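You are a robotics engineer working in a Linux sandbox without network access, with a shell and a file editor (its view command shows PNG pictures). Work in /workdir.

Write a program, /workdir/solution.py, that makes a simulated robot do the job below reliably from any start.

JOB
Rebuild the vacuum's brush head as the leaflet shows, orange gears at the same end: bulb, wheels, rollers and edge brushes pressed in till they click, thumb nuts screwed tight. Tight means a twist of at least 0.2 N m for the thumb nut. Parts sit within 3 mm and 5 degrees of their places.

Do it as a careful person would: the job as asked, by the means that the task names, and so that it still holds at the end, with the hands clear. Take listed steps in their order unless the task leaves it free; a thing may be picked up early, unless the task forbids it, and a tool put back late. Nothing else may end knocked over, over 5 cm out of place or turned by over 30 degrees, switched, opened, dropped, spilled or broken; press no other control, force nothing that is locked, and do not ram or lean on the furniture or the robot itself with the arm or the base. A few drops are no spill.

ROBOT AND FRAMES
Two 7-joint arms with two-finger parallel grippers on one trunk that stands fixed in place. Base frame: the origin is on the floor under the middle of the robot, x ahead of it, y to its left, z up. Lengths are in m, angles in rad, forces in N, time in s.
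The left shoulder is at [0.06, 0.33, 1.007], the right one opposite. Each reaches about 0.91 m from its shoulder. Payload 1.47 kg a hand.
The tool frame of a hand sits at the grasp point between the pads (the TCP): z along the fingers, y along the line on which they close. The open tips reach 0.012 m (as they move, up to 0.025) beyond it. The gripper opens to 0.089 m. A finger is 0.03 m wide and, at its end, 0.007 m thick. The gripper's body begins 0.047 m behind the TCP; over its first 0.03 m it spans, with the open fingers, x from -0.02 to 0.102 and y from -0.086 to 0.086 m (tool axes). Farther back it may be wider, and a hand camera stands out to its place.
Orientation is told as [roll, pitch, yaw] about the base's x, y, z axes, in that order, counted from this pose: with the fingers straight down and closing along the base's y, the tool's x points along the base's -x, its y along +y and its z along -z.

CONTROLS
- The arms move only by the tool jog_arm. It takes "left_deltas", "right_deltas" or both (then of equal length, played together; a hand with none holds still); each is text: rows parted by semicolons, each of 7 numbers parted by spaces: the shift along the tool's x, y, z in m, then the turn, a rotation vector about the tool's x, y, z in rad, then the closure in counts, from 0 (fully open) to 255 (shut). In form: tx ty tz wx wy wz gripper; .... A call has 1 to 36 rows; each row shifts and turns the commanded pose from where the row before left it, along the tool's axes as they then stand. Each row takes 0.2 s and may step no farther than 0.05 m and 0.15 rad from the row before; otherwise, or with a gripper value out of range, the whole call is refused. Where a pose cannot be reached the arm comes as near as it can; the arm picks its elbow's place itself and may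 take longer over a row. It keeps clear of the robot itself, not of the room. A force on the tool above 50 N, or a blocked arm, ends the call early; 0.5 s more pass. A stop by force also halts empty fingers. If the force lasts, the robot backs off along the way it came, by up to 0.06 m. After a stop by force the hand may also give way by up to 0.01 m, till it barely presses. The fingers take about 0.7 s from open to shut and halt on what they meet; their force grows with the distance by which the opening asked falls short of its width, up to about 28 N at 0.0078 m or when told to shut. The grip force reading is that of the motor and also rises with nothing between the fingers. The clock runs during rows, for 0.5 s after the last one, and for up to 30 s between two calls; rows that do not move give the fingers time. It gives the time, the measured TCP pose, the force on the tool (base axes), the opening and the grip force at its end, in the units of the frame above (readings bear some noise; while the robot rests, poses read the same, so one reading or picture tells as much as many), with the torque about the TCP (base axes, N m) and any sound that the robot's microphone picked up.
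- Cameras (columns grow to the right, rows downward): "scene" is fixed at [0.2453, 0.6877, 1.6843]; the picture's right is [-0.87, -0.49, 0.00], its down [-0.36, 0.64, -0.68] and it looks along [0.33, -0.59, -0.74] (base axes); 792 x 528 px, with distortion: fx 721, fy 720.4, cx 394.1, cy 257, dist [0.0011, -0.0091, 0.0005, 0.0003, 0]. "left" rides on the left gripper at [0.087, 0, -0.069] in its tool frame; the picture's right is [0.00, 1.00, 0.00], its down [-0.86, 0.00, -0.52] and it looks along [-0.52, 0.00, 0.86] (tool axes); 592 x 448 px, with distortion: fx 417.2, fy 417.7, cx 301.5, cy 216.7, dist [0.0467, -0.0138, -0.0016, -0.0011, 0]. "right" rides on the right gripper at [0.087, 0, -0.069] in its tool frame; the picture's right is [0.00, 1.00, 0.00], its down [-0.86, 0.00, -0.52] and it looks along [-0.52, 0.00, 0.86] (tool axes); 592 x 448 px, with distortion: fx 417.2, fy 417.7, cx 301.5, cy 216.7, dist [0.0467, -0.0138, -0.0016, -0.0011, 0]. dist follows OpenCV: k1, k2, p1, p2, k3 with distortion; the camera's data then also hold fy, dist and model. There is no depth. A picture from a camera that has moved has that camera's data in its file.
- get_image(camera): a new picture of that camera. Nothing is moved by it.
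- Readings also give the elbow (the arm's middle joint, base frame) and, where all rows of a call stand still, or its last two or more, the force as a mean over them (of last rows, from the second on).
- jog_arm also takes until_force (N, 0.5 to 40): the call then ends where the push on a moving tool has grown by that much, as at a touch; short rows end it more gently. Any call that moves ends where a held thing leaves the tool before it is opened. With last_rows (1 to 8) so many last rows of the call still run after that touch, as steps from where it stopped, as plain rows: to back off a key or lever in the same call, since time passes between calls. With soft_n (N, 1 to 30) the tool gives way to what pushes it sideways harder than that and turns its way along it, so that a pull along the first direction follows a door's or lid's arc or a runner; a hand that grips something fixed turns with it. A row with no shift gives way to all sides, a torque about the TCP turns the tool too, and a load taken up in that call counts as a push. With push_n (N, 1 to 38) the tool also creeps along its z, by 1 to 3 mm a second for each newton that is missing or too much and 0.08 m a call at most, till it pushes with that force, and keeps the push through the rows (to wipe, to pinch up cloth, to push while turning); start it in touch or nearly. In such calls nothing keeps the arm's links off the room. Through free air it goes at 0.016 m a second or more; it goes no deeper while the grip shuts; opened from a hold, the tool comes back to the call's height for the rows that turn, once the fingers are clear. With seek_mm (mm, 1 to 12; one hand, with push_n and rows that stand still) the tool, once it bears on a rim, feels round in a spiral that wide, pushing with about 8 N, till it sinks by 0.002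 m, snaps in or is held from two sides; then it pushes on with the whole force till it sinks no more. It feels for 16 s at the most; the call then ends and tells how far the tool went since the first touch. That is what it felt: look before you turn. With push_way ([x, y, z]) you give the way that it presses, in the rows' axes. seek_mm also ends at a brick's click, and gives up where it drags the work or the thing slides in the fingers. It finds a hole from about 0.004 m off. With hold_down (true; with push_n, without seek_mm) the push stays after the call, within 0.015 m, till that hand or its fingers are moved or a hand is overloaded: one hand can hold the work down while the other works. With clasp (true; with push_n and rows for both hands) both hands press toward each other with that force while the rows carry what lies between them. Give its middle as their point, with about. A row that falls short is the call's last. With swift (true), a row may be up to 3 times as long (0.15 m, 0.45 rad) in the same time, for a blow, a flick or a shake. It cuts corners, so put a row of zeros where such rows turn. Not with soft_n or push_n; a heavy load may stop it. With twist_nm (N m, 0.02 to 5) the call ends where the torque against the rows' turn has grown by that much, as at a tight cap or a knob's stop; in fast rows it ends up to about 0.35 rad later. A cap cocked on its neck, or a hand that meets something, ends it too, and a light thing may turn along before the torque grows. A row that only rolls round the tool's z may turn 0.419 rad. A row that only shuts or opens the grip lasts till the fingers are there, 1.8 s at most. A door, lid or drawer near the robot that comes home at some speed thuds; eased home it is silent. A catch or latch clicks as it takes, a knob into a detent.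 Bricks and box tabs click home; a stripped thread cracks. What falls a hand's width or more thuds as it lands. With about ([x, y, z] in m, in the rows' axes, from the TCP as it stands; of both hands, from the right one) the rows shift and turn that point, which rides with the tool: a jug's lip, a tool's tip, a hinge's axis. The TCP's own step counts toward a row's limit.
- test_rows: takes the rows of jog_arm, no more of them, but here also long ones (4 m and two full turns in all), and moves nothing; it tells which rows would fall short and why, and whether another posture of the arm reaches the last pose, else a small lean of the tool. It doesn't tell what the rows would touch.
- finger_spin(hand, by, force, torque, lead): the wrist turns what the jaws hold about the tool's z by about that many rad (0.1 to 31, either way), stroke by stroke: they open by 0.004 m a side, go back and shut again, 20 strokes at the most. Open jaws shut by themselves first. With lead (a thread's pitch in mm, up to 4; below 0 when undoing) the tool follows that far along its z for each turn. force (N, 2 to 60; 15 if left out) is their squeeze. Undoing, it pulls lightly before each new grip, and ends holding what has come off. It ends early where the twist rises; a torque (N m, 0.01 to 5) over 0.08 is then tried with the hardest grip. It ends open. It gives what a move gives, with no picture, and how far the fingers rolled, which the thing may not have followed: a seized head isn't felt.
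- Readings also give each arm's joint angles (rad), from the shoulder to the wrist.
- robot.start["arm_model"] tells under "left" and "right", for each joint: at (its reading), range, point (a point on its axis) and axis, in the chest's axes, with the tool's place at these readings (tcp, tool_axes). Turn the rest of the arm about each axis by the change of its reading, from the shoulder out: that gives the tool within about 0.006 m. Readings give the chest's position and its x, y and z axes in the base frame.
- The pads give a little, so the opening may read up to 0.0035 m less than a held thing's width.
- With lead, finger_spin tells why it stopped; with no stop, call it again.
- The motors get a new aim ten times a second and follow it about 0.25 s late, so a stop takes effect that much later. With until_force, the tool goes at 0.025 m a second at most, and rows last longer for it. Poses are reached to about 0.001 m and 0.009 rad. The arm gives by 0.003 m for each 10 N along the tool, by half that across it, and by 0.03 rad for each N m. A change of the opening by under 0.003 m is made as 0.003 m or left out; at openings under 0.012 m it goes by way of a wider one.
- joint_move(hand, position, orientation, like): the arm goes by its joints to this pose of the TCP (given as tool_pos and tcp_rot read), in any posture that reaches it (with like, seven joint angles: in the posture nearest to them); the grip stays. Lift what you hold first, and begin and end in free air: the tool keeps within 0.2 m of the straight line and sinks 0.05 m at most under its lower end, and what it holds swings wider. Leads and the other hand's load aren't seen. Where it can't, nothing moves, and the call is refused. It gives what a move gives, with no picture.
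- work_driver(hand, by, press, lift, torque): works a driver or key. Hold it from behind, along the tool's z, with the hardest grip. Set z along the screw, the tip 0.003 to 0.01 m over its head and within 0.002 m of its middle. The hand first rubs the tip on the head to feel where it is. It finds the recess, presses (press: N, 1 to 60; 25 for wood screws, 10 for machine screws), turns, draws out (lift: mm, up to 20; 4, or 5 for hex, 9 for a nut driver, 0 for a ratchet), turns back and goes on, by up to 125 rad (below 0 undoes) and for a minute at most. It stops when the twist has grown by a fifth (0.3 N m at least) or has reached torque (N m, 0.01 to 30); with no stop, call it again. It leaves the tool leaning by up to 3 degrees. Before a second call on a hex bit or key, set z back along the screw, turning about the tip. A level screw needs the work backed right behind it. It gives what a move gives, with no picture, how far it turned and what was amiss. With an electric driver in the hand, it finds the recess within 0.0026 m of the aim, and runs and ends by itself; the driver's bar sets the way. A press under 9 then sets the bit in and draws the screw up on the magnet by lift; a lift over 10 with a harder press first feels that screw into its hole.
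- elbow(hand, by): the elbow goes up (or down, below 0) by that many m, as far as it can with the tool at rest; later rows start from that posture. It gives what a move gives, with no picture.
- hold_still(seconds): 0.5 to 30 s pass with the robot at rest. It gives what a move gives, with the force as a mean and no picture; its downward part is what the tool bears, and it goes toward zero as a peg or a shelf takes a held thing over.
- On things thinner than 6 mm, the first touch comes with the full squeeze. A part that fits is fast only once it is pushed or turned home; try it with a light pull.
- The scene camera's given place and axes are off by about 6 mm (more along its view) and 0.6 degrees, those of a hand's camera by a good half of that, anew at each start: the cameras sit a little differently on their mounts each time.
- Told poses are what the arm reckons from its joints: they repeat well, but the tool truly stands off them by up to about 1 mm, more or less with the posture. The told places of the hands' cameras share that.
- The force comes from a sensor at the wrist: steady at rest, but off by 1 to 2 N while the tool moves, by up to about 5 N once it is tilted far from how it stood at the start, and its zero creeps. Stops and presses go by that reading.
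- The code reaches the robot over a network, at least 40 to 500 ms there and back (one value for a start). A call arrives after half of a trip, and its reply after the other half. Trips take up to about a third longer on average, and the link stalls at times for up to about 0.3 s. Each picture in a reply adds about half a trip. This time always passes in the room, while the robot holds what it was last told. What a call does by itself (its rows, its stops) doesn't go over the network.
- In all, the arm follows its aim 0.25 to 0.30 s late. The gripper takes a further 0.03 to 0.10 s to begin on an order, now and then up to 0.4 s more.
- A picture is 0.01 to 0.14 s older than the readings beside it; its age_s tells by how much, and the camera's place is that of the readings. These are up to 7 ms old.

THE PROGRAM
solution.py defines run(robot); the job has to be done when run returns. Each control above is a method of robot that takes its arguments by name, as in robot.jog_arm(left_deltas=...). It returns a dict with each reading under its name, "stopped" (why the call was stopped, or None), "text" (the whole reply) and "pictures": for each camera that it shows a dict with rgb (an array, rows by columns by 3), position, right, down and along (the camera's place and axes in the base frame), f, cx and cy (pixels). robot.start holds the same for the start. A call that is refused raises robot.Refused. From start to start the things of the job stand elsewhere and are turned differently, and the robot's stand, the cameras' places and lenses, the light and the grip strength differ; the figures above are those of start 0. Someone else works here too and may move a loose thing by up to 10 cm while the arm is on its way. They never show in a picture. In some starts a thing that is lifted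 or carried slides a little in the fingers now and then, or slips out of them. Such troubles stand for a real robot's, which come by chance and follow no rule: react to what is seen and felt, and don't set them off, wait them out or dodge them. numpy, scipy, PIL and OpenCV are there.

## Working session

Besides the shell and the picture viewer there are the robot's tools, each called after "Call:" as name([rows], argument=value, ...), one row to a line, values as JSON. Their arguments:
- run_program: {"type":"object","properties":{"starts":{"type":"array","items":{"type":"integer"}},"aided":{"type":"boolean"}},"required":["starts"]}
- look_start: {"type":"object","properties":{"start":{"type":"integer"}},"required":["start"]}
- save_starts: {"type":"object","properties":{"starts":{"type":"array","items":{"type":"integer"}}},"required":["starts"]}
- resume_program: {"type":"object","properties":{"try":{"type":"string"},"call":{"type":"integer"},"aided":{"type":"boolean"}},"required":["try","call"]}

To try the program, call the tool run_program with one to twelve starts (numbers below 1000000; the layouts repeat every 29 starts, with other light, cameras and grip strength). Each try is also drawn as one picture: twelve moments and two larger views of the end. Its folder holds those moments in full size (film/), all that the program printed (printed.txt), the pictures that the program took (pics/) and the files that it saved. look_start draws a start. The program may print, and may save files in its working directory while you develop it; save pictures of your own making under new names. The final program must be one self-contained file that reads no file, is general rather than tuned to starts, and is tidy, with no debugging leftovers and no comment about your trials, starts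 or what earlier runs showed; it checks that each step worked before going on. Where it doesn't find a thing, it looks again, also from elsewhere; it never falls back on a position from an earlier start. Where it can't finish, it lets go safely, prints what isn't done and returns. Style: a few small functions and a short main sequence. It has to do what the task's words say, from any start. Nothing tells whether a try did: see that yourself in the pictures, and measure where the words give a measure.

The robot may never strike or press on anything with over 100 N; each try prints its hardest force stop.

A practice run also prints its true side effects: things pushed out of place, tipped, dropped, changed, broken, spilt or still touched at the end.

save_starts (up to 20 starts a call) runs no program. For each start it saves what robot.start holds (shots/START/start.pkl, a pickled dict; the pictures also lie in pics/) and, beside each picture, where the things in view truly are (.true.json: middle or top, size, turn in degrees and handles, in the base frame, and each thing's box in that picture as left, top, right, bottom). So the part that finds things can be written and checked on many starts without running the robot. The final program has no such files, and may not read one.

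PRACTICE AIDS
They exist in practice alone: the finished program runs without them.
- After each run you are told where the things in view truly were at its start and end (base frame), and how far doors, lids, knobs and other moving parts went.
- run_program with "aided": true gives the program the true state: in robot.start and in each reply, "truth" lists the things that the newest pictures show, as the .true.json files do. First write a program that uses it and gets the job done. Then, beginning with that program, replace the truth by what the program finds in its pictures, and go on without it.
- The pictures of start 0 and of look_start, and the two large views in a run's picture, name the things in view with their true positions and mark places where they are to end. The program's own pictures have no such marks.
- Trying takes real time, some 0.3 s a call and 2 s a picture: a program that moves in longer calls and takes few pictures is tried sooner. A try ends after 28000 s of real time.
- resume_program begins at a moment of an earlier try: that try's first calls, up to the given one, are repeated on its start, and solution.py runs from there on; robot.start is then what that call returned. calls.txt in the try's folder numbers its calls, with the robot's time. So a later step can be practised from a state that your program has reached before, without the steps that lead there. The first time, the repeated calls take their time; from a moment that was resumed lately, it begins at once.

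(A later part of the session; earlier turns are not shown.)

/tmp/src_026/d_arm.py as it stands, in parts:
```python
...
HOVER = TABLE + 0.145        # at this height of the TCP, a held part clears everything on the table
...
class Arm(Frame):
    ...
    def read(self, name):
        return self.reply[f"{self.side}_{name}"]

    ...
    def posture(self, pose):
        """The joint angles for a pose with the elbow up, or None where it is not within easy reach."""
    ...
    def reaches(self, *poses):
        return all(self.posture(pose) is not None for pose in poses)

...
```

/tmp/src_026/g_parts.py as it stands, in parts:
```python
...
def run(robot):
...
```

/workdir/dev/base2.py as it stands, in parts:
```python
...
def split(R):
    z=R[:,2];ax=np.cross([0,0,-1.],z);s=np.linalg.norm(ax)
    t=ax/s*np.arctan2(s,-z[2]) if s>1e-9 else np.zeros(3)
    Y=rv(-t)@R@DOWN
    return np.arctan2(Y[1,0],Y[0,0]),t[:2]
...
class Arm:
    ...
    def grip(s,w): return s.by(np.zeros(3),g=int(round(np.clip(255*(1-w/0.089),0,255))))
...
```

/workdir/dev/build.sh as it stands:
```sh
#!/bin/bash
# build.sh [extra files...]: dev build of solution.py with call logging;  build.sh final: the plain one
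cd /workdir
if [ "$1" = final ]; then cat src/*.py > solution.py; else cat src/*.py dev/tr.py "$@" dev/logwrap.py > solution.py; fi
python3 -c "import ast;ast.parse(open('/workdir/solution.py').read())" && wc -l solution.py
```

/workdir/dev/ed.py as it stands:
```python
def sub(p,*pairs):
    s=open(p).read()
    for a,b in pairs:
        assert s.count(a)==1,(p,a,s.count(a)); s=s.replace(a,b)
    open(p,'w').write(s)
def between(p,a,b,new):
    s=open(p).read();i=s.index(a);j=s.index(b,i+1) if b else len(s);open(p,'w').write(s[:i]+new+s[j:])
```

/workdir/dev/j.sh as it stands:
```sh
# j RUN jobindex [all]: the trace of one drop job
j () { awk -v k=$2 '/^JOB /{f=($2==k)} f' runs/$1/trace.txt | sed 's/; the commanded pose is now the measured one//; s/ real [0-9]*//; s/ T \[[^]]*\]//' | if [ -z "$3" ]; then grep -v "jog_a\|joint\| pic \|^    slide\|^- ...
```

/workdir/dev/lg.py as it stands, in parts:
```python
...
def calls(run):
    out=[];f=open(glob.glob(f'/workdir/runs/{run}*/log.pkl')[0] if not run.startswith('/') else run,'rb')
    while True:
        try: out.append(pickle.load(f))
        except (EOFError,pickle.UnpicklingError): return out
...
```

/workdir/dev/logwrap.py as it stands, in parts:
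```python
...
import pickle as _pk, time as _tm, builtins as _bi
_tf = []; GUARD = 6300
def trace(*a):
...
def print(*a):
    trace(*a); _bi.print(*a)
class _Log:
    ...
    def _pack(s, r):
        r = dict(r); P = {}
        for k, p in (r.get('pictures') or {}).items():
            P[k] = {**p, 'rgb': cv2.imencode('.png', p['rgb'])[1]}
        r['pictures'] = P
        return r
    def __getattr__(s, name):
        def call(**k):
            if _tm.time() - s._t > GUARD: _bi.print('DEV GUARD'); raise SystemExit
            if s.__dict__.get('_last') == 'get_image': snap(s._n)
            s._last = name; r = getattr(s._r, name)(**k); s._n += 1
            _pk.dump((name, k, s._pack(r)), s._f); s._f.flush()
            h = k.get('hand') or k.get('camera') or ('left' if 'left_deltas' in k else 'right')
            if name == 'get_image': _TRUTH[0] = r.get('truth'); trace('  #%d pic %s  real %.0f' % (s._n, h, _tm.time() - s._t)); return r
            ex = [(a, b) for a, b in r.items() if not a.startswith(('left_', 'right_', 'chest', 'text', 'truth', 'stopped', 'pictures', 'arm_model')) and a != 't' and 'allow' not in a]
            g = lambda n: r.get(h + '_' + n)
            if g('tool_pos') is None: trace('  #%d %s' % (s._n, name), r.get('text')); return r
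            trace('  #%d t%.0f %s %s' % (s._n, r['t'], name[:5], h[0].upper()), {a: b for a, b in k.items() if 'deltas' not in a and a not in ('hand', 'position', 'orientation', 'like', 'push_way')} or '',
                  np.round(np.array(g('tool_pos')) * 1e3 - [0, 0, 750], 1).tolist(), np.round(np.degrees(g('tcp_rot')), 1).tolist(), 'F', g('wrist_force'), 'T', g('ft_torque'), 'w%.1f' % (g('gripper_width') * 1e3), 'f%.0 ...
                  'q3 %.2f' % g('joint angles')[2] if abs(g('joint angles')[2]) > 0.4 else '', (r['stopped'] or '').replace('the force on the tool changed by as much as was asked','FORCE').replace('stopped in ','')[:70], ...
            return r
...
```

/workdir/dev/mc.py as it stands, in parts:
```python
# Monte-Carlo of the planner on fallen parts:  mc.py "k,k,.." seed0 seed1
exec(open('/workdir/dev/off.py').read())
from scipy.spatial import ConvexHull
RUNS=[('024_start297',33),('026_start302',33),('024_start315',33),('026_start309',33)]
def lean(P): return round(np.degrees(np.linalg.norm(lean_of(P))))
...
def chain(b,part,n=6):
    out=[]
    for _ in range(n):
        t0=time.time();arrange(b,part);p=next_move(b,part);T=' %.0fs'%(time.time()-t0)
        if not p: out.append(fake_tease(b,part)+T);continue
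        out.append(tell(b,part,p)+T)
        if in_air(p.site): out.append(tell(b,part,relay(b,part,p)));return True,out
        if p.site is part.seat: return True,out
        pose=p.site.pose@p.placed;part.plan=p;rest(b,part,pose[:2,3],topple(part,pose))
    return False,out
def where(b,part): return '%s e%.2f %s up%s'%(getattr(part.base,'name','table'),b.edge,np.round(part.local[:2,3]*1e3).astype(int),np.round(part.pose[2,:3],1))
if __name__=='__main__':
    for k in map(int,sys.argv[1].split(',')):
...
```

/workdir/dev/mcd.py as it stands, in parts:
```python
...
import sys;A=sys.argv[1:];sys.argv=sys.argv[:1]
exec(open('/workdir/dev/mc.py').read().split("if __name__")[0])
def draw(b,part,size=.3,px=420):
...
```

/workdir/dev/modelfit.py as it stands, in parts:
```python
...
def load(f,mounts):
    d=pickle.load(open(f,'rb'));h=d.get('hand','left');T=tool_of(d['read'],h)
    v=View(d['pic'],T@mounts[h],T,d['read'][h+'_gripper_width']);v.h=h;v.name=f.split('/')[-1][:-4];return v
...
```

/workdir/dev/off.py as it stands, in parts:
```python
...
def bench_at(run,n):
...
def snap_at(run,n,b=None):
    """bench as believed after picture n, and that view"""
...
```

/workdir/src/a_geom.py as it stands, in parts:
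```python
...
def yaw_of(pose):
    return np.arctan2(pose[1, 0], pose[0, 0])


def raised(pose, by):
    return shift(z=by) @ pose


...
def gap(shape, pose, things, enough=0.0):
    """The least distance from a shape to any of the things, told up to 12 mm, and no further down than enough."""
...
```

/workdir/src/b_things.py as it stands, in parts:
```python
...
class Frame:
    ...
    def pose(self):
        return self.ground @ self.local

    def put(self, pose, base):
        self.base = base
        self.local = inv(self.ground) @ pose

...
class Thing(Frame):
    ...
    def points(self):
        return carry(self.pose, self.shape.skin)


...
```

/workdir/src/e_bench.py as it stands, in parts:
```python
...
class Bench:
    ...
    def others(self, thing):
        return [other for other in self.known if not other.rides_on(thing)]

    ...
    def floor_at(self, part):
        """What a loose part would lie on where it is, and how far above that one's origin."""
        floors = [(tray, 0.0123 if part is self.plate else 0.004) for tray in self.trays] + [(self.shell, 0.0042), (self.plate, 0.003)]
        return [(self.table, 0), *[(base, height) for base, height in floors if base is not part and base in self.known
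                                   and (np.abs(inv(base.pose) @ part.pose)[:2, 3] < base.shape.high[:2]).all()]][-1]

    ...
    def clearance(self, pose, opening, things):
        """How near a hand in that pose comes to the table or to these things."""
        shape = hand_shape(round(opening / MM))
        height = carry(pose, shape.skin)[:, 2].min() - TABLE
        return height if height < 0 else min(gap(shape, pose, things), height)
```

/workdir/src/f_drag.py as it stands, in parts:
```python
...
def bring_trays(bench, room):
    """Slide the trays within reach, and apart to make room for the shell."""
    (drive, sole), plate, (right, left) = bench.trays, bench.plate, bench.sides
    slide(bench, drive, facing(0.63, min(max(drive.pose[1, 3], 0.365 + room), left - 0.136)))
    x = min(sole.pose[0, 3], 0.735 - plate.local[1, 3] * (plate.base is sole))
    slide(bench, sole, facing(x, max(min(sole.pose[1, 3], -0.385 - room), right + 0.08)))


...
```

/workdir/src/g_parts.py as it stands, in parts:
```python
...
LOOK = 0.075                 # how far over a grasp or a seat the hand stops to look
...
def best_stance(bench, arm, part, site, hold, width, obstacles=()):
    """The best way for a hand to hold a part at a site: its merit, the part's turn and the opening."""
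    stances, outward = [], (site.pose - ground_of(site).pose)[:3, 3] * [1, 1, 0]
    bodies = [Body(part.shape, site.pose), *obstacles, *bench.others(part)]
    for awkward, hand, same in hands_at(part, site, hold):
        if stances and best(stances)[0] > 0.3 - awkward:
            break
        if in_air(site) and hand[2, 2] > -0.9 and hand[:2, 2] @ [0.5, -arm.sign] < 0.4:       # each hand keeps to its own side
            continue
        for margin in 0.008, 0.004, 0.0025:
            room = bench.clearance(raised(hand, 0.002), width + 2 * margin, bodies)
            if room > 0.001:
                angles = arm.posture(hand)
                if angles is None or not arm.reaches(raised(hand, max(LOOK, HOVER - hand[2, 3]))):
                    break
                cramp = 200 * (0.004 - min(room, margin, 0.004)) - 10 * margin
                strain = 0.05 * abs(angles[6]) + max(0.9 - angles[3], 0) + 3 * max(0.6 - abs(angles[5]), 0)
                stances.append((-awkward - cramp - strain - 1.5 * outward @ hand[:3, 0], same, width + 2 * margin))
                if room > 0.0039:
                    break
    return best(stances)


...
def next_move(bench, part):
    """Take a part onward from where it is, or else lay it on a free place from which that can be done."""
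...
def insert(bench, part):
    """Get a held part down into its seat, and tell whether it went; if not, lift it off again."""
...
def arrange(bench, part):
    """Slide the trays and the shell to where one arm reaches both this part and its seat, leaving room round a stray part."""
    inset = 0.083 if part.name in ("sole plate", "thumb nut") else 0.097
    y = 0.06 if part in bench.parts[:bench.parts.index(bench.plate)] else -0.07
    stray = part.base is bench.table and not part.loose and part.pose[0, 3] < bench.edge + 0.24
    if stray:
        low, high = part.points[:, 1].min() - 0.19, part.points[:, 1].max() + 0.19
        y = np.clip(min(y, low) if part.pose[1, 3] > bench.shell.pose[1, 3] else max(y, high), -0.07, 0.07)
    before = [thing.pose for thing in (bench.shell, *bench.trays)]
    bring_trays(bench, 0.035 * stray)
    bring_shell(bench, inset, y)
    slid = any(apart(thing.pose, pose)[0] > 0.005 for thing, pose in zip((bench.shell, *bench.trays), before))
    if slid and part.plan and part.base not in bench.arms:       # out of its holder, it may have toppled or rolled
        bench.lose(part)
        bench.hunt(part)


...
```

```bash
cd /workdir; source dev/j.sh; j 026_start302 0 | head -70;  j 026_start302 2 | head -40; cat runs/026_start302/printed.txt | tail -5
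```

```text
JOB 0 0.8
    next_move === circuit board left (1, 6, -5, (0, 0, 0)) grasp [0.0, 0.0, 20.0, 0.0, 0.0, 0.0] open [0.022 0.022] 
    match drive tray span 0.012 -> 0.45 [629.9, 406.7, 0.4, 0.1, 0.1, -89.9]
    confirm circuit board True 0.63 seat 227.0
    locate circuit board local [72.8, 10.0, 23.0, -0.1, 0.0, -0.2] true [1.0, 5.1, -0.3] yaw -90.0 tilt 0
DROP circuit board [655.0, 156.6, 874.6, 0.0, 0.2, -90.1]
Mishap: the circuit board slipped out of the fingers.
    rummage circuit board 3 views span 0.120 -> 0.44 [620.3, 93.6, 757.1, -70.3, 64.7, -66.3]
    rummage circuit board 3 views span 0.012 -> 0.48 [621.0, 93.7, 757.1, 71.1, -65.9, -66.1]
    hunt circuit board on shell [-36.0, -8.9, 7.1, 89.8, 3.2, 3.4] true [1.0, 0.3, -0.1] yaw -86.0 tilt 90
    next_move === circuit board left (0, 60, -1.5, (0, 0, -8)) grasp [0.0, 19.1, -11.4, -76.6, -76.6, -64.3] open [0.065 0.076] SPARE [-63.5, 32.1, 6.9, 84.7, 34.9, 35.3]
    match shell span 0.012 -> 0.55 [630.3, 58.0, 0.1, 0.0, 0.1, -89.9]
    confirm circuit board True 0.66 seat 44.1
    locate circuit board local [-35.8, -8.6, 7.0, 89.7, 3.4, 3.6] true [0.5, 0.2, -0.2] yaw -86.0 tilt 90
    held circuit board true [0.1, -0.3, -0.8] yaw -45.0 tilt 92
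    match drive tray span 0.012 -> 0.53 [631.1, 411.1, 0.2, -0.0, -0.1, -90.1]
    held circuit board true [-0.3, -0.2, -1.0] yaw -45.0 tilt 92
    lower circuit board HIGH 1.2
    rummage circuit board 3 views span 0.120 -> 0.65 [662.1, 473.9, 757.3, 84.8, -35.1, -35.7]
    rummage circuit board 3 views span 0.012 -> 0.68 [663.4, 474.5, 757.7, 83.1, -35.4, -34.4]
    hunt circuit board on drive tray [-63.2, 31.9, 7.5, 84.0, 34.0, 36.6] true [0.6, 0.5, -0.7] yaw -46.0 tilt 90
    next_move === circuit board left (0, 60, -1.5, (0, 0, -8)) grasp [0.0, 19.4, -8.0, -69.3, -69.3, -69.3] open [0.076 0.076] SPARE [-64.0, 30.4, 7.5, 84.0, 33.9, 36.5]
    match drive tray span 0.012 -> 0.59 [630.9, 410.9, -0.3, -0.2, -0.0, -90.1]
    confirm circuit board True 0.70 seat 366.5
    locate circuit board local [-63.2, 32.0, 7.3, 84.1, 34.2, 36.6] true [0.9, 0.9, 0.3] yaw -46.0 tilt 90
Mishap: the fingers did not get hold of the circuit board.
    rummage circuit board 3 views span 0.120 -> 0.69 [671.6, 467.6, 756.9, -40.9, -99.7, 100.8]
    rummage circuit board 3 views span 0.012 -> 0.68 [671.0, 467.2, 756.9, -40.5, -98.7, 101.5]
    hunt circuit board on drive tray [-56.4, 39.9, 7.5, -41.7, 99.3, -102.8] true [1.0, 0.8, 0.1] yaw -45.0 tilt 90
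    next_move === circuit board left (0, 60, -1.5, (0, 0, -8)) grasp [-0.0, -19.1, -4.6, 61.9, -61.9, 73.7] open [0.076 0.076] SPARE [581.9, 0.0, 190.0, 0.0, 0.0, -90.0]
    match drive tray span 0.012 -> 0.56 [632.8, 409.1, 0.2, -0.1, 0.0, -90.9]
    confirm circuit board True 0.68 seat 360.0
    locate circuit board local [-59.0, 38.2, 7.4, -42.0, 99.0, -102.6] true [0.1, 0.5, -0.4] yaw -45.0 tilt 90
    held circuit board true [-0.4, -0.9, 0.0] yaw 90.0 tilt 1
    match shell span 0.012 -> 0.56 [629.9, 58.1, -1.2, 0.1, -0.1, -89.8]
    held circuit board true [0.1, -1.1, 0.1] yaw 90.0 tilt 1
    lower circuit board HIGH 4.2
    rub circuit board 0.002 RUBBED 4.1
    lower circuit board HIGH 4.0
    rub circuit board 0.003 RUBBED 4.1
    lower circuit board HIGH 4.0
    rub circuit board 0.004 RUBBED 4.1
    lower circuit board HIGH 4.1
    lower circuit board HIGH 0.3
    gauge circuit board slid [0.2, 0.4, -0.8]
    held circuit board true [-0.1, -0.4, 0.1] yaw 90.0 tilt 0
    match shell span 0.012 -> 0.57 [627.5, 58.6, -0.0, 0.1, 0.0, -90.7]
    held circuit board true [-0.6, -0.1, -0.4] yaw 90.0 tilt 1
    lower circuit board HIGH 3.1
    rub circuit board 0.002 RUBBED 3.1
    lower circuit board HIGH 3.1
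    rub circuit board 0.003 RUBBED 3.0
    lower circuit board HIGH 3.0
    rub circuit board 0.004 RUBBED 3.0
    lower circuit board HIGH 3.0
    held circuit board true [-1.2, -3.6, -2.1] yaw 90.0 tilt 1
    match shell span 0.012 -> 0.56 [625.8, 56.8, -1.5, 0.1, -0.0, -91.6]
    held circuit board true [-0.4, -4.1, -1.7] yaw 89.0 tilt 1
    lower circuit board HIGH 14.4
    rub circuit board 0.002 RUBBED 14.1
    lower circuit board HIGH 14.1
    rub circuit board 0.003 RUBBED 14.3
    lower circuit board HIGH 14.3
    rub circuit board 0.004 RUBBED 14.2
    lower circuit board HIGH 14.2
    held circuit board true [-0.8, 2.5, 0.6] yaw 89.0 tilt 1
    match shell span 0.012 -> 0.57 [624.4, 56.9, -1.0, -0.0, -0.1, -91.6]
    held circuit board true [-0.9, 3.0, 1.4] yaw 88.0 tilt 1
    lower circuit board HIGH 12.0
    rub circuit board 0.002 RUBBED 11.9
JOB 2 lift
    next_move === idler gear left (1, 30, -10, (0, 0, 0)) grasp [0.0, 0.0, 14.3, 0.0, 0.0, 180.0] open [0.046 0.046] SPARE [-66.8, 48.1, 19.3, -0.1, 0.2, -179.1]
    match drive tray span 0.012 -> 0.63 [631.1, 411.0, -0.2, 0.0, -0.1, -90.4]
    confirm idler gear True 0.60 seat 479.6
    locate idler gear local [-22.8, -65.0, 23.0, -0.0, 0.0, 0.2] true [0.8, 0.7, 0.3] yaw -90.0 tilt 11
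    held idler gear true [0.1, -0.3, -0.3] yaw -90.0 tilt 12
    match drive tray span 0.012 -> 0.56 [630.8, 410.7, -0.5, -0.1, 0.1, -90.4]
    held idler gear true [0.9, -0.8, -0.4] yaw -90.0 tilt 12
    lower idler gear HIGH 0.4
    next_move === idler gear left (1, 30, -10, (0, 0, 0)) grasp [0.0, 0.0, 14.3, 0.0, 0.0, 180.0] open [0.046 0.046] SPARE [-65.0, 50.5, 19.2, -0.1, 0.1, -179.6]
    match drive tray span 0.012 -> 0.61 [632.2, 409.9, 0.4, 0.0, -0.1, -90.3]
    match idler gear span 0.015 -> 0.62 [-67.0, 47.7, 19.1, -0.1, 0.1, 1.1]
    locate idler gear local [-67.0, 47.7, 19.1, -0.1, 0.1, 1.1] true [-0.2, 0.2, -0.6] yaw -90.0 tilt 11
    held idler gear true [0.1, -0.4, -0.9] yaw -90.0 tilt 11
    match drive tray span 0.012 -> 0.54 [630.9, 410.1, -0.2, -0.1, 0.1, -90.5]
    held idler gear true [0.5, 0.1, -0.4] yaw -91.0 tilt 11
    lower idler gear HIGH 1.2
    next_move === idler gear left (1, 30, -10, (0, 0, 0)) grasp [0.0, 0.0, 14.3, 0.0, 0.0, 180.0] open [0.046 0.046] SPARE [-65.4, 50.5, 19.3, -0.1, 0.2, -179.7]
    match drive tray span 0.012 -> 0.62 [630.7, 410.3, -1.0, -0.1, -0.0, -90.4]
    match idler gear span 0.015 -> 0.61 [-65.0, 50.6, 19.1, -0.2, 0.1, -179.4]
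    locate idler gear local [-65.0, 50.6, 19.1, 0.0, 0.2, 0.6] true [1.3, -0.0, 1.0] yaw -91.0 tilt 11
    held idler gear true [0.7, -0.3, 1.1] yaw -91.0 tilt 11
    match drive tray span 0.012 -> 0.54 [630.7, 410.4, -0.4, -0.1, 0.1, -90.3]
    held idler gear true [0.8, 0.4, 0.4] yaw -91.0 tilt 11
    lower idler gear HIGH -0.7
    next_move === idler gear left (1, 30, -10, (0, 0, 0)) grasp [0.0, 0.0, 14.3, 0.0, 0.0, 180.0] open [0.046 0.046] SPARE [-65.4, 50.6, 19.3, -0.2, 0.1, -179.7]
    match drive tray span 0.012 -> 0.61 [630.7, 409.9, -0.8, -0.1, 0.0, -90.2]
    match idler gear span 0.015 -> 0.60 [-64.3, 50.2, 19.1, -0.2, 0.1, -179.5]
    locate idler gear local [-64.3, 50.2, 19.1, 0.1, 0.1, 0.5] true [0.8, 1.0, 0.8] yaw -90.0 tilt 11
    held idler gear true [0.8, 1.1, 0.9] yaw -90.0 tilt 11
    match drive tray span 0.012 -> 0.54 [631.2, 410.1, -0.2, -0.0, -0.0, -90.3]
    held idler gear true [1.3, 0.3, 1.3] yaw -90.0 tilt 11
    lower idler gear HIGH -0.8
    next_move === idler gear left (1, 30, -10, (0, 0, 0)) grasp [0.0, 0.0, 14.3, 0.0, 0.0, 180.0] open [0.046 0.046] SPARE [-65.5, 50.5, 19.2, -0.1, 0.0, -179.8]
    match drive tray span 0.012 -> 0.60 [631.4, 409.9, -0.8, -0.1, -0.1, -90.3]
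    match idler gear span 0.015 -> 0.60 [-66.3, 50.1, 19.1, -0.0, 0.1, 0.6]
    locate idler gear local [-66.3, 50.1, 19.1, -0.0, 0.1, 0.6] true [1.2, -0.0, 0.8] yaw -90.0 tilt 11
    held idler gear true [0.2, 0.2, 0.4] yaw -91.0 tilt 12
    match drive tray span 0.012 -> 0.55 [631.1, 410.2, -0.5, -0.1, 0.0, -90.3]
    held idler gear true [1.1, 0.3, 0.8] yaw -91.0 tilt 12
DEV FAIL idler gear Trouble('the idler gear could not be fitted')
RESULT 2 idler gear lift FAILED Trouble('the idler gear could not be fitted')
Mishap: the bulb would not go into its seat.
Mishap: the bulb would not go into its seat.
DEV GUARD
```

```bash
cd /workdir; source dev/j.sh; j 026_start302 0 a 200 | awk '/SPARE \[581.9/{f=1} f' | head -48; j 026_start302 0 | tail -32
```

```text
    next_move === circuit board left (0, 60, -1.5, (0, 0, -8)) grasp [-0.0, -19.1, -4.6, 61.9, -61.9, 73.7] open [0.076 0.076] SPARE [581.9, 0.0, 190.0, 0.0, 0.0, -90.0]
  #514 t1368 jog_a L  [670.4, 465.2, 101.7] [-0.8, 8.1, -135.2] F [0.7, -0.7, -0.4] w60.1 f0   [('stops so far', '1, the hardest at 50 N')]
  #515 pic left 
    match drive tray span 0.012 -> 0.56 [632.8, 409.1, 0.2, -0.1, 0.0, -90.9]
    confirm circuit board True 0.68 seat 360.0
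    locate circuit board local [-59.0, 38.2, 7.4, -42.0, 99.0, -102.6] true [0.1, 0.5, -0.4] yaw -45.0 tilt 90
  #516 t1371 jog_a L  [672.0, 467.2, 61.0] [-0.8, 8.2, -136.0] F [0.5, -0.7, -0.2] w76.0 f0   [('stops so far', '1, the hardest at 50 N')]
  #517 t1373 jog_a L {'until_force': 5} [676.1, 471.1, 25.9] [-0.8, 8.2, -135.9] F [0.8, -0.9, -0.1] w76.0 f0   [('stops so far', '1, the hardest at 50 N')]
  #518 t1375 jog_a L  [675.9, 470.9, 27.5] [-0.8, 8.5, -136.0] F [0.5, -0.7, 2.2] w60.1 f27   [('stops so far', '1, the hardest at 50 N')]
  #519 t1377 jog_a L  [675.0, 470.9, 51.6] [-1.0, 8.5, -136.0] F [0.7, -0.8, -0.3] w60.1 f28   [('stops so far', '1, the hardest at 50 N')]
  #520 t1378 jog_a L  [674.4, 470.8, 194.1] [-1.0, 8.4, -136.0] F [0.9, -0.5, -0.8] w60.1 f28   [('stops so far', '1, the hardest at 50 N')]
  #521 t1383 joint L  [562.5, -0.3, 185.9] [-0.3, -79.7, 0.3] F [1.0, -0.9, -0.4] w60.1 f28   [('stops so far', '1, the hardest at 50 N')]
  #522 t1387 jog_a R  [582.4, -24.9, 280.9] [-0.5, 19.8, -90.0] F [-0.3, 0.3, 0.3] w22.0 f0   [('stops so far', '1, the hardest at 50 N')]
  #523 t1388 jog_a L  [562.9, -0.1, 186.0] [-0.4, -79.8, 0.5] F [0.5, -0.8, -0.4] w60.1 f28   [('stops so far', '1, the hardest at 50 N')]
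  #524 t1390 jog_a R  [583.9, -18.1, 243.6] [-0.3, 19.9, -90.0] F [-0.6, 0.3, 0.4] w22.0 f0   [('stops so far', '1, the hardest at 50 N')]
  #525 t1392 jog_a R {'until_force': 5} [583.0, -7.3, 208.8] [-0.3, 19.9, -90.0] F [-0.4, 0.3, 0.4] w22.0 f0   [('stops so far', '1, the hardest at 50 N')]
  #526 t1394 jog_a R  [582.9, -6.7, 208.8] [-0.3, 19.9, -89.9] F [1.6, -0.5, 0.5] w6.0 f28   [('stops so far', '1, the hardest at 50 N')]
  #527 t1394 jog_a L  [563.0, 0.2, 185.1] [-0.5, -79.8, 0.5] F [0.6, -0.9, 0.0] w76.0 f0   [('stops so far', '1, the hardest at 50 N')]
  #528 t1396 jog_a L  [503.9, 0.4, 195.5] [-0.5, -79.8, 0.5] F [1.1, -0.7, -0.2] w76.0 f0   [('stops so far', '1, the hardest at 50 N')]
    slide drive tray [632.8, 409.1, 0.2, -0.1, 0.0, -90.9]
    slide sole tray [675.9, -384.8, 0.1, 0.0, 0.0, -89.6]
    slide shell [630.3, 58.0, 0.1, 0.0, 0.1, -89.9]
  #529 t1399 joint L  [419.7, 420.2, 230.0] [-0.1, 0.1, -179.8] F [0.7, -0.4, -0.5] w76.0 f0   [('stops so far', '1, the hardest at 50 N')]
  #530 t1402 jog_a R  [659.5, 102.1, 116.1] [-0.2, 20.4, -89.9] F [-0.9, 0.1, 0.3] w6.0 f27   [('stops so far', '1, the hardest at 50 N')]
  #531 pic right 
    held circuit board true [-0.4, -0.9, 0.0] yaw 90.0 tilt 1
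    match shell span 0.012 -> 0.56 [629.9, 58.1, -1.2, 0.1, -0.1, -89.8]
  #532 t1406 jog_a R {'until_force': 6} [659.9, 101.4, 58.1] [0.1, 20.0, -89.8] F [-0.5, 0.3, 0.4] w6.0 f28   [('stops so far', '1, the hardest at 50 N')]
  #533 pic right 
    held circuit board true [0.1, -1.1, 0.1] yaw 90.0 tilt 1
  #534 t1407 jog_a R {'until_force': 6} [660.1, 101.1, 54.0] [0.1, 19.9, -89.8] F [-0.7, 0.2, 0.5] w6.0 f27   [('stops so far', '1, the hardest at 50 N')]
  #535 t1409 jog_a R {'until_force': 4} [659.9, 101.9, 44.6] [0.1, 19.9, -89.8] F [-0.8, 0.3, 0.7] w6.0 f28  row 8 (right hand): FORCE; the commanded pose now lies on the row's li [('stops so far', '1
    lower circuit board HIGH 4.2
  #536 t1416 jog_a R {'push_n': 4} [658.8, 101.6, 44.5] [0.2, 20.1, -89.9] F [-2.1, -0.3, 4.0] w6.0 f28   [('stops so far', '1, the hardest at 50 N')]
  #537 t1417 jog_a R {'push_n': 2, 'soft_n': 1} [658.7, 101.5, 44.5] [0.3, 20.1, -89.9] F [0.3, 0.5, 0.5] w6.0 f27   [('stops so far', '1, the hardest at 50 N')]
    rub circuit board 0.002 RUBBED 4.1
  #538 t1418 jog_a R {'until_force': 4} [658.7, 101.6, 44.4] [0.3, 20.2, -90.0] F [-0.3, 0.2, 0.6] w6.0 f28  row 4 (right hand): FORCE; the commanded pose now lies on the row's li [('stops so far', '1
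    lower circuit board HIGH 4.0
  #539 t1424 jog_a R {'push_n': 4} [658.5, 101.7, 44.5] [0.2, 20.0, -90.0] F [-3.1, -0.7, 4.6] w6.0 f28   [('stops so far', '1, the hardest at 50 N')]
  #540 t1426 jog_a R {'push_n': 2, 'soft_n': 1} [658.5, 101.7, 44.5] [0.2, 20.0, -90.1] F [-3.2, -0.2, 2.2] w6.0 f28   [('stops so far', '1, the hardest at 50 N')]
    rub circuit board 0.003 RUBBED 4.1
  #541 t1427 jog_a R {'until_force': 4} [659.2, 101.7, 44.4] [0.4, 20.1, -90.0] F [1.0, 1.7, 0.4] w6.0 f28  row 4 (right hand): FORCE; the commanded pose now lies on the row's li [('stops so far', '1,
    lower circuit board HIGH 4.0
  #542 t1433 jog_a R {'push_n': 4} [659.4, 100.6, 44.5] [0.2, 20.0, -90.3] F [-0.8, -0.5, 3.7] w6.0 f27   [('stops so far', '1, the hardest at 50 N')]
  #543 t1435 jog_a R {'push_n': 2, 'soft_n': 1} [659.4, 100.6, 44.5] [0.2, 20.0, -90.3] F [0.4, -1.7, 1.3] w6.0 f28   [('stops so far', '1, the hardest at 50 N')]
    rub circuit board 0.004 RUBBED 4.1
  #544 t1436 jog_a R {'until_force': 4} [659.4, 101.1, 44.5] [0.2, 20.0, -90.3] F [0.7, 0.2, 0.8] w6.0 f27  row 4 (right hand): FORCE; the commanded pose now lies on the row's li [('stops so far', '1,
    lower circuit board HIGH 4.1
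    match shell span 0.012 -> 0.57 [627.5, 58.6, -0.0, 0.1, 0.0, -90.7]
    held circuit board true [-0.6, -0.1, -0.4] yaw 90.0 tilt 1
    lower circuit board HIGH 3.1
    rub circuit board 0.002 RUBBED 3.1
    lower circuit board HIGH 3.1
    rub circuit board 0.003 RUBBED 3.0
    lower circuit board HIGH 3.0
    rub circuit board 0.004 RUBBED 3.0
    lower circuit board HIGH 3.0
    held circuit board true [-1.2, -3.6, -2.1] yaw 90.0 tilt 1
    match shell span 0.012 -> 0.56 [625.8, 56.8, -1.5, 0.1, -0.0, -91.6]
    held circuit board true [-0.4, -4.1, -1.7] yaw 89.0 tilt 1
    lower circuit board HIGH 14.4
    rub circuit board 0.002 RUBBED 14.1
    lower circuit board HIGH 14.1
    rub circuit board 0.003 RUBBED 14.3
    lower circuit board HIGH 14.3
    rub circuit board 0.004 RUBBED 14.2
    lower circuit board HIGH 14.2
    held circuit board true [-0.8, 2.5, 0.6] yaw 89.0 tilt 1
    match shell span 0.012 -> 0.57 [624.4, 56.9, -1.0, -0.0, -0.1, -91.6]
    held circuit board true [-0.9, 3.0, 1.4] yaw 88.0 tilt 1
    lower circuit board HIGH 12.0
    rub circuit board 0.002 RUBBED 11.9
    lower circuit board HIGH 12.0
    rub circuit board 0.003 RUBBED 2.9
    lower circuit board HIGH 2.9
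    match shell span 0.012 -> 0.52 [624.9, 59.5, -0.2, -0.1, -0.3, -92.5]
    seatfit circuit board 3 views 0.41 out 0.6 [0.3, -0.2, -0.1]
    seatfit circuit board 3 views 0.28 out 3.1 [0.4, 0.1, 1.1]
    inspect circuit board true [0.0, -0.2, 0.1] yaw 88.0 tilt 1
RESULT 0 circuit board 0.8 True t 1566
```

```bash
cd /workdir; cat > /tmp/e5.py <<'EOF'
import sys;sys.path.insert(0,'/workdir/dev')
from ed import *
sub('src/g_parts.py',
('''                angles = arm.posture(hand)
                if angles is None or not arm.reaches(raised(hand, max(LOOK, HOVER - hand[2, 3]))):
''','''                angles, shut = arm.posture(hand), raised(hand, 0.0005 if site is part.seat else 0.004)
                if angles is None or bench.clearance(shut, width, bodies[1:]) < 0 or not arm.reaches(raised(hand, max(LOOK, HOVER - hand[2, 3]))):
'''))
EOF
python3 /tmp/e5.py; cat > /tmp/nom.py <<'EOF'
import sys;sys.argv=sys.argv[:1]
exec(open('/workdir/dev/mc.py').read().split("if __name__")[0])
def tell(b,part,p): return '%s %s %s %s %d>%d %s yaw %d'%('SEAT' if p.site is part.seat else 'other',p.arm.side[0],'XYZ'[p.grip.axis],p.grip[2:4],lean(p.source.pose@p.grasp),lean(p.site.pose@p.placed@p.grasp),np.round(p.openings,3),np.degrees(yaw_of(p.source.pose@p.grasp)))
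for r in RUNS[:2]+[('024_start304',33)]:
    b=bench_at(*r)
    for part in b.parts:
        arrange(b,part);p=next_move(b,part);print(r[0],part.name,tell(b,part,p));part.put(part.seat.pose,part.seat.base);part.loose=False
EOF
export OMP_NUM_THREADS=1; (SRC=/tmp/src_026 timeout 300 python3 /tmp/nom.py > /tmp/n0.txt 2>&1 &); timeout 300 python3 /tmp/nom.py > /tmp/n1.txt 2>&1; sleep 15; diff /tmp/n0.txt /tmp/n1.txt; head -40 /tmp/n1.txt
```

```text
024_start297 circuit board SEAT l Y (-5, (0, 0, 0)) 0>0 [0.02 0.02] yaw 90
024_start297 bulb SEAT l Y (-4.5, (0, 0, 0)) 0>0 [0.03 0.03] yaw 9
024_start297 idler gear SEAT l Y (-3, (0, 0, 0)) 0>0 [0.05 0.05] yaw -90
024_start297 bearing block SEAT l X (11.8, (0, 0, 0)) 0>0 [0.03 0.02] yaw 0
024_start297 bearing block SEAT l Y (0, (0, 0, 0)) 0>0 [0.04 0.04] yaw 90
024_start297 motor SEAT l Y (-6.5, (0, 0, 0)) 0>0 [0.05 0.04] yaw 90
024_start297 lens SEAT l Y (3, (0, 0, 0)) 0>0 [0.02 0.01] yaw 90
024_start297 brush roll SEAT l Y (-11, (0, 0, 0)) 0>0 [0.05 0.04] yaw 0
024_start297 rear wheel SEAT l X (8, (0, 0, 0)) 0>0 [0.03 0.03] yaw 0
024_start297 rear wheel SEAT l X (8, (0, 0, 0)) 0>0 [0.03 0.03] yaw 0
024_start297 sole plate SEAT r Y (1.5, (0, 3, 3)) 0>0 [0.03 0.02] yaw 89
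024_start297 thumb nut SEAT r Y (-4.5, (0, 0, 0)) 0>0 [0.04 0.04] yaw 0
024_start297 thumb nut SEAT r Y (-4.5, (0, 0, 0)) 0>0 [0.04 0.04] yaw 0
024_start297 front roller SEAT r Y (-7, (0, 0, 0)) 0>0 [0.02 0.03] yaw 90
024_start297 front roller SEAT r Y (-7, (0, 0, 0)) 0>0 [0.03 0.03] yaw -90
024_start297 squeegee SEAT r Y (1.5, (0, 0, 0)) 0>0 [0.02 0.02] yaw -90
024_start297 edge brush other r Y (1, (0, 0, 0)) 30>45 [0.04 0.04] yaw 151
024_start297 edge brush other r Y (1, (0, 0, 0)) 0>0 [0.04 0.04] yaw 82
026_start302 circuit board SEAT l Y (-5, (0, 0, 0)) 0>0 [0.02 0.02] yaw 90
026_start302 bulb SEAT l Y (-4.5, (0, 0, 0)) 0>0 [0.03 0.03] yaw 9
026_start302 idler gear SEAT l Y (-3, (0, 0, 0)) 0>0 [0.05 0.05] yaw -90
026_start302 bearing block SEAT l X (11.8, (0, 0, 0)) 0>0 [0.03 0.02] yaw 0
026_start302 bearing block SEAT l Y (0, (0, 0, 0)) 0>0 [0.04 0.04] yaw 90
026_start302 motor SEAT l Y (-6.5, (0, 0, 0)) 0>0 [0.05 0.04] yaw 90
026_start302 lens SEAT l Y (3, (0, 0, 0)) 0>0 [0.02 0.01] yaw 90
026_start302 brush roll SEAT l Y (-11, (0, 0, 0)) 0>0 [0.05 0.04] yaw 0
026_start302 rear wheel SEAT l X (8, (0, 0, 0)) 0>20 [0.03 0.03] yaw 0
026_start302 rear wheel SEAT l X (8, (0, 0, 0)) 0>0 [0.03 0.03] yaw 0
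026_start302 sole plate SEAT r Y (1.5, (0, 3, 3)) 0>0 [0.03 0.02] yaw 89
026_start302 thumb nut SEAT r Y (-4.5, (0, 0, 0)) 0>0 [0.04 0.04] yaw -9
026_start302 thumb nut other r Y (0, (0, 0, 2)) 0>0 [0.04 0.04] yaw -9
026_start302 front roller SEAT r Y (-7, (0, 0, 0)) 0>0 [0.03 0.03] yaw 90
026_start302 front roller SEAT r Y (-7, (0, 0, 0)) 0>0 [0.03 0.03] yaw -90
026_start302 squeegee SEAT r Y (1.5, (0, 0, 0)) 0>0 [0.02 0.02] yaw -90
026_start302 edge brush SEAT r Y (1, (0, 0, 0)) 0>0 [0.04 0.04] yaw 0
026_start302 edge brush SEAT r Y (1, (0, 0, 0)) 0>0 [0.04 0.04] yaw 3
024_start304 circuit board SEAT l Y (-5, (0, 0, 0)) 0>0 [0.02 0.02] yaw 90
024_start304 bulb SEAT l Y (-4.5, (0, 0, 0)) 0>0 [0.03 0.03] yaw 9
024_start304 idler gear SEAT l Y (-3, (0, 0, 0)) 0>0 [0.05 0.05] yaw -90
024_start304 bearing block SEAT l X (11.8, (0, 0, 0)) 0>0 [0.03 0.02] yaw 0
```

```bash
cd /workdir; cat > /tmp/e6.py <<'EOF'
import sys;sys.path.insert(0,'/workdir/dev')
from ed import *
sub('src/g_parts.py',
('''    stray = part.base is bench.table and not part.loose and part.pose[0, 3] < bench.edge + 0.24
    if stray:
        low, high = part.points[:, 1].min() - 0.19, part.points[:, 1].max() + 0.19
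''','''    stray = part.base is bench.table and part.points[:, 0].min() < bench.edge + 0.22
    if stray:
        berth = 0.155 if part.loose else 0.19
        low, high = part.points[:, 1].min() - berth, part.points[:, 1].max() + berth
'''),
('bring_trays(bench, 0.035 * stray)','bring_trays(bench, 0.035 * (stray and not part.loose))'))
sub('dev/mc.py',
("t0=time.time();arrange(b,part);p=","t0=time.time();arrange(b,part)\n        if gap(part.shape,raised(part.pose,.002),b.others(part))<-.0005: out.append('HIT')\n        p="))
sub('dev/logwrap.py',('GUARD = 6300','GUARD = 8400'),
("_pk.dump((name, k, s._pack(r)), s._f); s._f.flush()","_pk.dump((name, k, s._pack(r)), s._f); s._f.flush()\n            if s._f.tell() > 3e7: s._f = open('log%05d.pkl' % s._n, 'wb')"))
EOF
python3 /tmp/e6.py; cat dev/lg.py; export OMP_NUM_THREADS=1; timeout 400 python3 /tmp/dry.py 3 12 30 2>&1 | grep -v "jog\|pic \|JOINT" | cut -c1-200 | tail -30
```

```text
import pickle,cv2,numpy as np,glob,sys
def calls(run):
    out=[];f=open(glob.glob(f'/workdir/runs/{run}*/log.pkl')[0] if not run.startswith('/') else run,'rb')
    while True:
        try: out.append(pickle.load(f))
        except (EOFError,pickle.UnpicklingError): return out
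def unpack(r):
    return {**r,'pictures':{k:{**p,'rgb':cv2.imdecode(p['rgb'],1)} for k,p in r['pictures'].items()}}
def tile(ims,cols,out='/workdir/view/a.png'):
    h=max(i.shape[0] for i in ims);w=max(i.shape[1] for i in ims);rows=(len(ims)+cols-1)//cols
    W=np.zeros((rows*h,cols*w,3),np.uint8)
    for i,im in enumerate(ims): W[i//cols*h:i//cols*h+im.shape[0],i%cols*w:i%cols*w+im.shape[1]]=im
    cv2.imwrite(out,W)
def nice(rgb,sc=1,label=''):
    im=rgb.astype(np.float32);im=(255*(im/np.percentile(im,99.5)).clip(0,1)**0.75).astype(np.uint8)[...,::-1]
    im=cv2.resize(im,None,fx=sc,fy=sc,interpolation=cv2.INTER_CUBIC if sc>1 else cv2.INTER_AREA)
    cv2.putText(im,label,(4,14),0,0.5,(0,255,255),1);return im
if __name__=='__main__':  # lg.py cols scale run:n,n,n ...
    ims=[]
    for a in sys.argv[3:]:
        run,ns=a.split(':');C=calls(run+'/' if 'start' in run else run) if False else calls('/workdir/runs/'+run+'/log.pkl')
        for n in ns.split(','):
            for k,p in unpack(C[int(n)][2])['pictures'].items(): ims.append(nice(p['rgb'],float(sys.argv[2])*592/p['rgb'].shape[1],f'{run} #{n} {k}'))
    tile(ims,int(sys.argv[1]))
===== 3 front roller
TAKE SEAT r Y(16.4, -7, (0, 0, 0), 0) lean 47>0 open 16
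RESULT True
===== 12 lens
Mishap: no hand can grip the lens where it lies.
HUNT
Mishap: no hand can grip the lens where it lies.
HUNT
Mishap: no hand can grip the lens where it lies.
HUNT
Mishap: no hand can grip the lens where it lies.
HUNT
Mishap: no hand can grip the lens where it lies.
Traceback (most recent call last):
  File "/tmp/dry.py", line 34, in <module>
    print('=====',c,part.name);print('RESULT',install(b,part))
                                              ~~~~~~~^^^^^^^^
  File "/workdir/src/g_parts.py", line 549, in install
    raise Trouble(f"the {part.name} could not be fitted")
Trouble: the lens could not be fitted
```

```bash
cd /workdir; python3 - <<'EOF'
import sys;sys.path.insert(0,'/workdir/dev')
from ed import *
between('dev/lg.py','def calls','def unpack','''def calls(run):
    out=[];p=glob.glob(f'/workdir/runs/{run}*/log.pkl')[0] if not run.startswith('/') else run
    for q in [p]+(sorted(glob.glob(p[:-4]+'[0-9]*.pkl')) if p.endswith('log.pkl') else []):
        f=open(q,'rb')
        while True:
            try: out.append(pickle.load(f))
            except (EOFError,pickle.UnpicklingError): break
    return out
''')
import pickle;print([(i,d['k']) for i,d in enumerate(pickle.load(open('dev/drops.pkl','rb')))])
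EOF
export OMP_NUM_THREADS=1; timeout 500 python3 /tmp/dry.py 1 2 8 9 2>&1 | grep -v "jog\|pic \|JOINT" | cut -c1-200 | tail -30
```

```text
[(0, 11), (1, 12), (2, 13), (3, 14), (4, 15), (5, 16), (6, 0), (7, 1), (8, 2), (9, 3), (10, 4), (11, 5), (12, 6), (13, 7), (14, 8), (15, 9), (16, 10), (17, 0), (18, 1), (19, 2), (20, 3), (21, 5), (22, 6), (23, 7), (24, 8), (25, 9), (26, 10), (27, 0), (28, 1), (29, 2), (30, 3), (31, 4), (32, 5), (33, 6), (34, 7), (35, 8), (36, 9), (37, 10)]
===== 1 thumb nut
TAKE SEAT r Y(26, -4.5, (0, 0, 0), 0) lean 0>0 open 16
RESULT True
===== 2 front roller
Mishap: no hand can grip the front roller where it lies.
HUNT
Mishap: no hand can grip the front roller where it lies.
HUNT
Mishap: no hand can grip the front roller where it lies.
HUNT
Mishap: no hand can grip the front roller where it lies.
HUNT
Mishap: no hand can grip the front roller where it lies.
Traceback (most recent call last):
  File "/tmp/dry.py", line 34, in <module>
    print('=====',c,part.name);print('RESULT',install(b,part))
                                              ~~~~~~~^^^^^^^^
  File "/workdir/src/g_parts.py", line 549, in install
    raise Trouble(f"the {part.name} could not be fitted")
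Trouble: the front roller could not be fitted
```

```bash
cd /workdir; cat > dev/mcr.py <<'EOF'
# the planner on the recorded drops of run 019
import sys;A=sys.argv[1:];sys.argv=sys.argv[:1]
exec(open('/workdir/dev/mc.py').read().split("if __name__")[0])
D=pickle.load(open('/workdir/dev/drops.pkl','rb'));o={}
for r in '121','137': o.update(pickle.load(open(f'/tmp/h1_{r}.pkl','rb')))
def rcase(i):
    d=D[i];b,v=snap_at(d['run'],d['pics'][-1]);part=b.parts[d['k']];part.loose=False
    for q in b.parts[:d['k']]:
        if q not in b.known: b.known.append(q)
        q.put(q.seat.pose,q.seat.base);q.loose=False
    part.put(max((o[i][1]@s for s in part.alike),key=lambda q:q[2,2]-abs(q[2,1])),b.table);part.put(part.pose,b.floor_at(part)[0])
    b.known=[q for q in b.known if q is not part and (q not in b.parts or gap(part.shape,part.pose,[q])>-0.001)]+[part]
    return b,part
if __name__=='__main__':
  for i in map(int,A) if A else range(38):
    if o[i][0]<0.25: continue
    b,part=rcase(i);w=where(b,part);ok,out=chain(b,part)
    print('ok  ' if ok else 'DEAD',i,part.name[:6],w,'|',' | '.join(out),flush=True)
EOF
dev/build.sh; rm -rf /tmp/src_027; cp -r src /tmp/src_027; export OMP_NUM_THREADS=1 SRC=/tmp/src_027
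(nohup nice python3 dev/mcr.py > /tmp/mcR.txt 2>&1; nohup nice python3 dev/mc.py 0,1,2,3,4,5,6,7,8,9,10,11,12,13,14,15,16,17 6 14 > /tmp/mcA.txt 2>&1) > /dev/null 2>&1 &
```

```text
1896 solution.py
```

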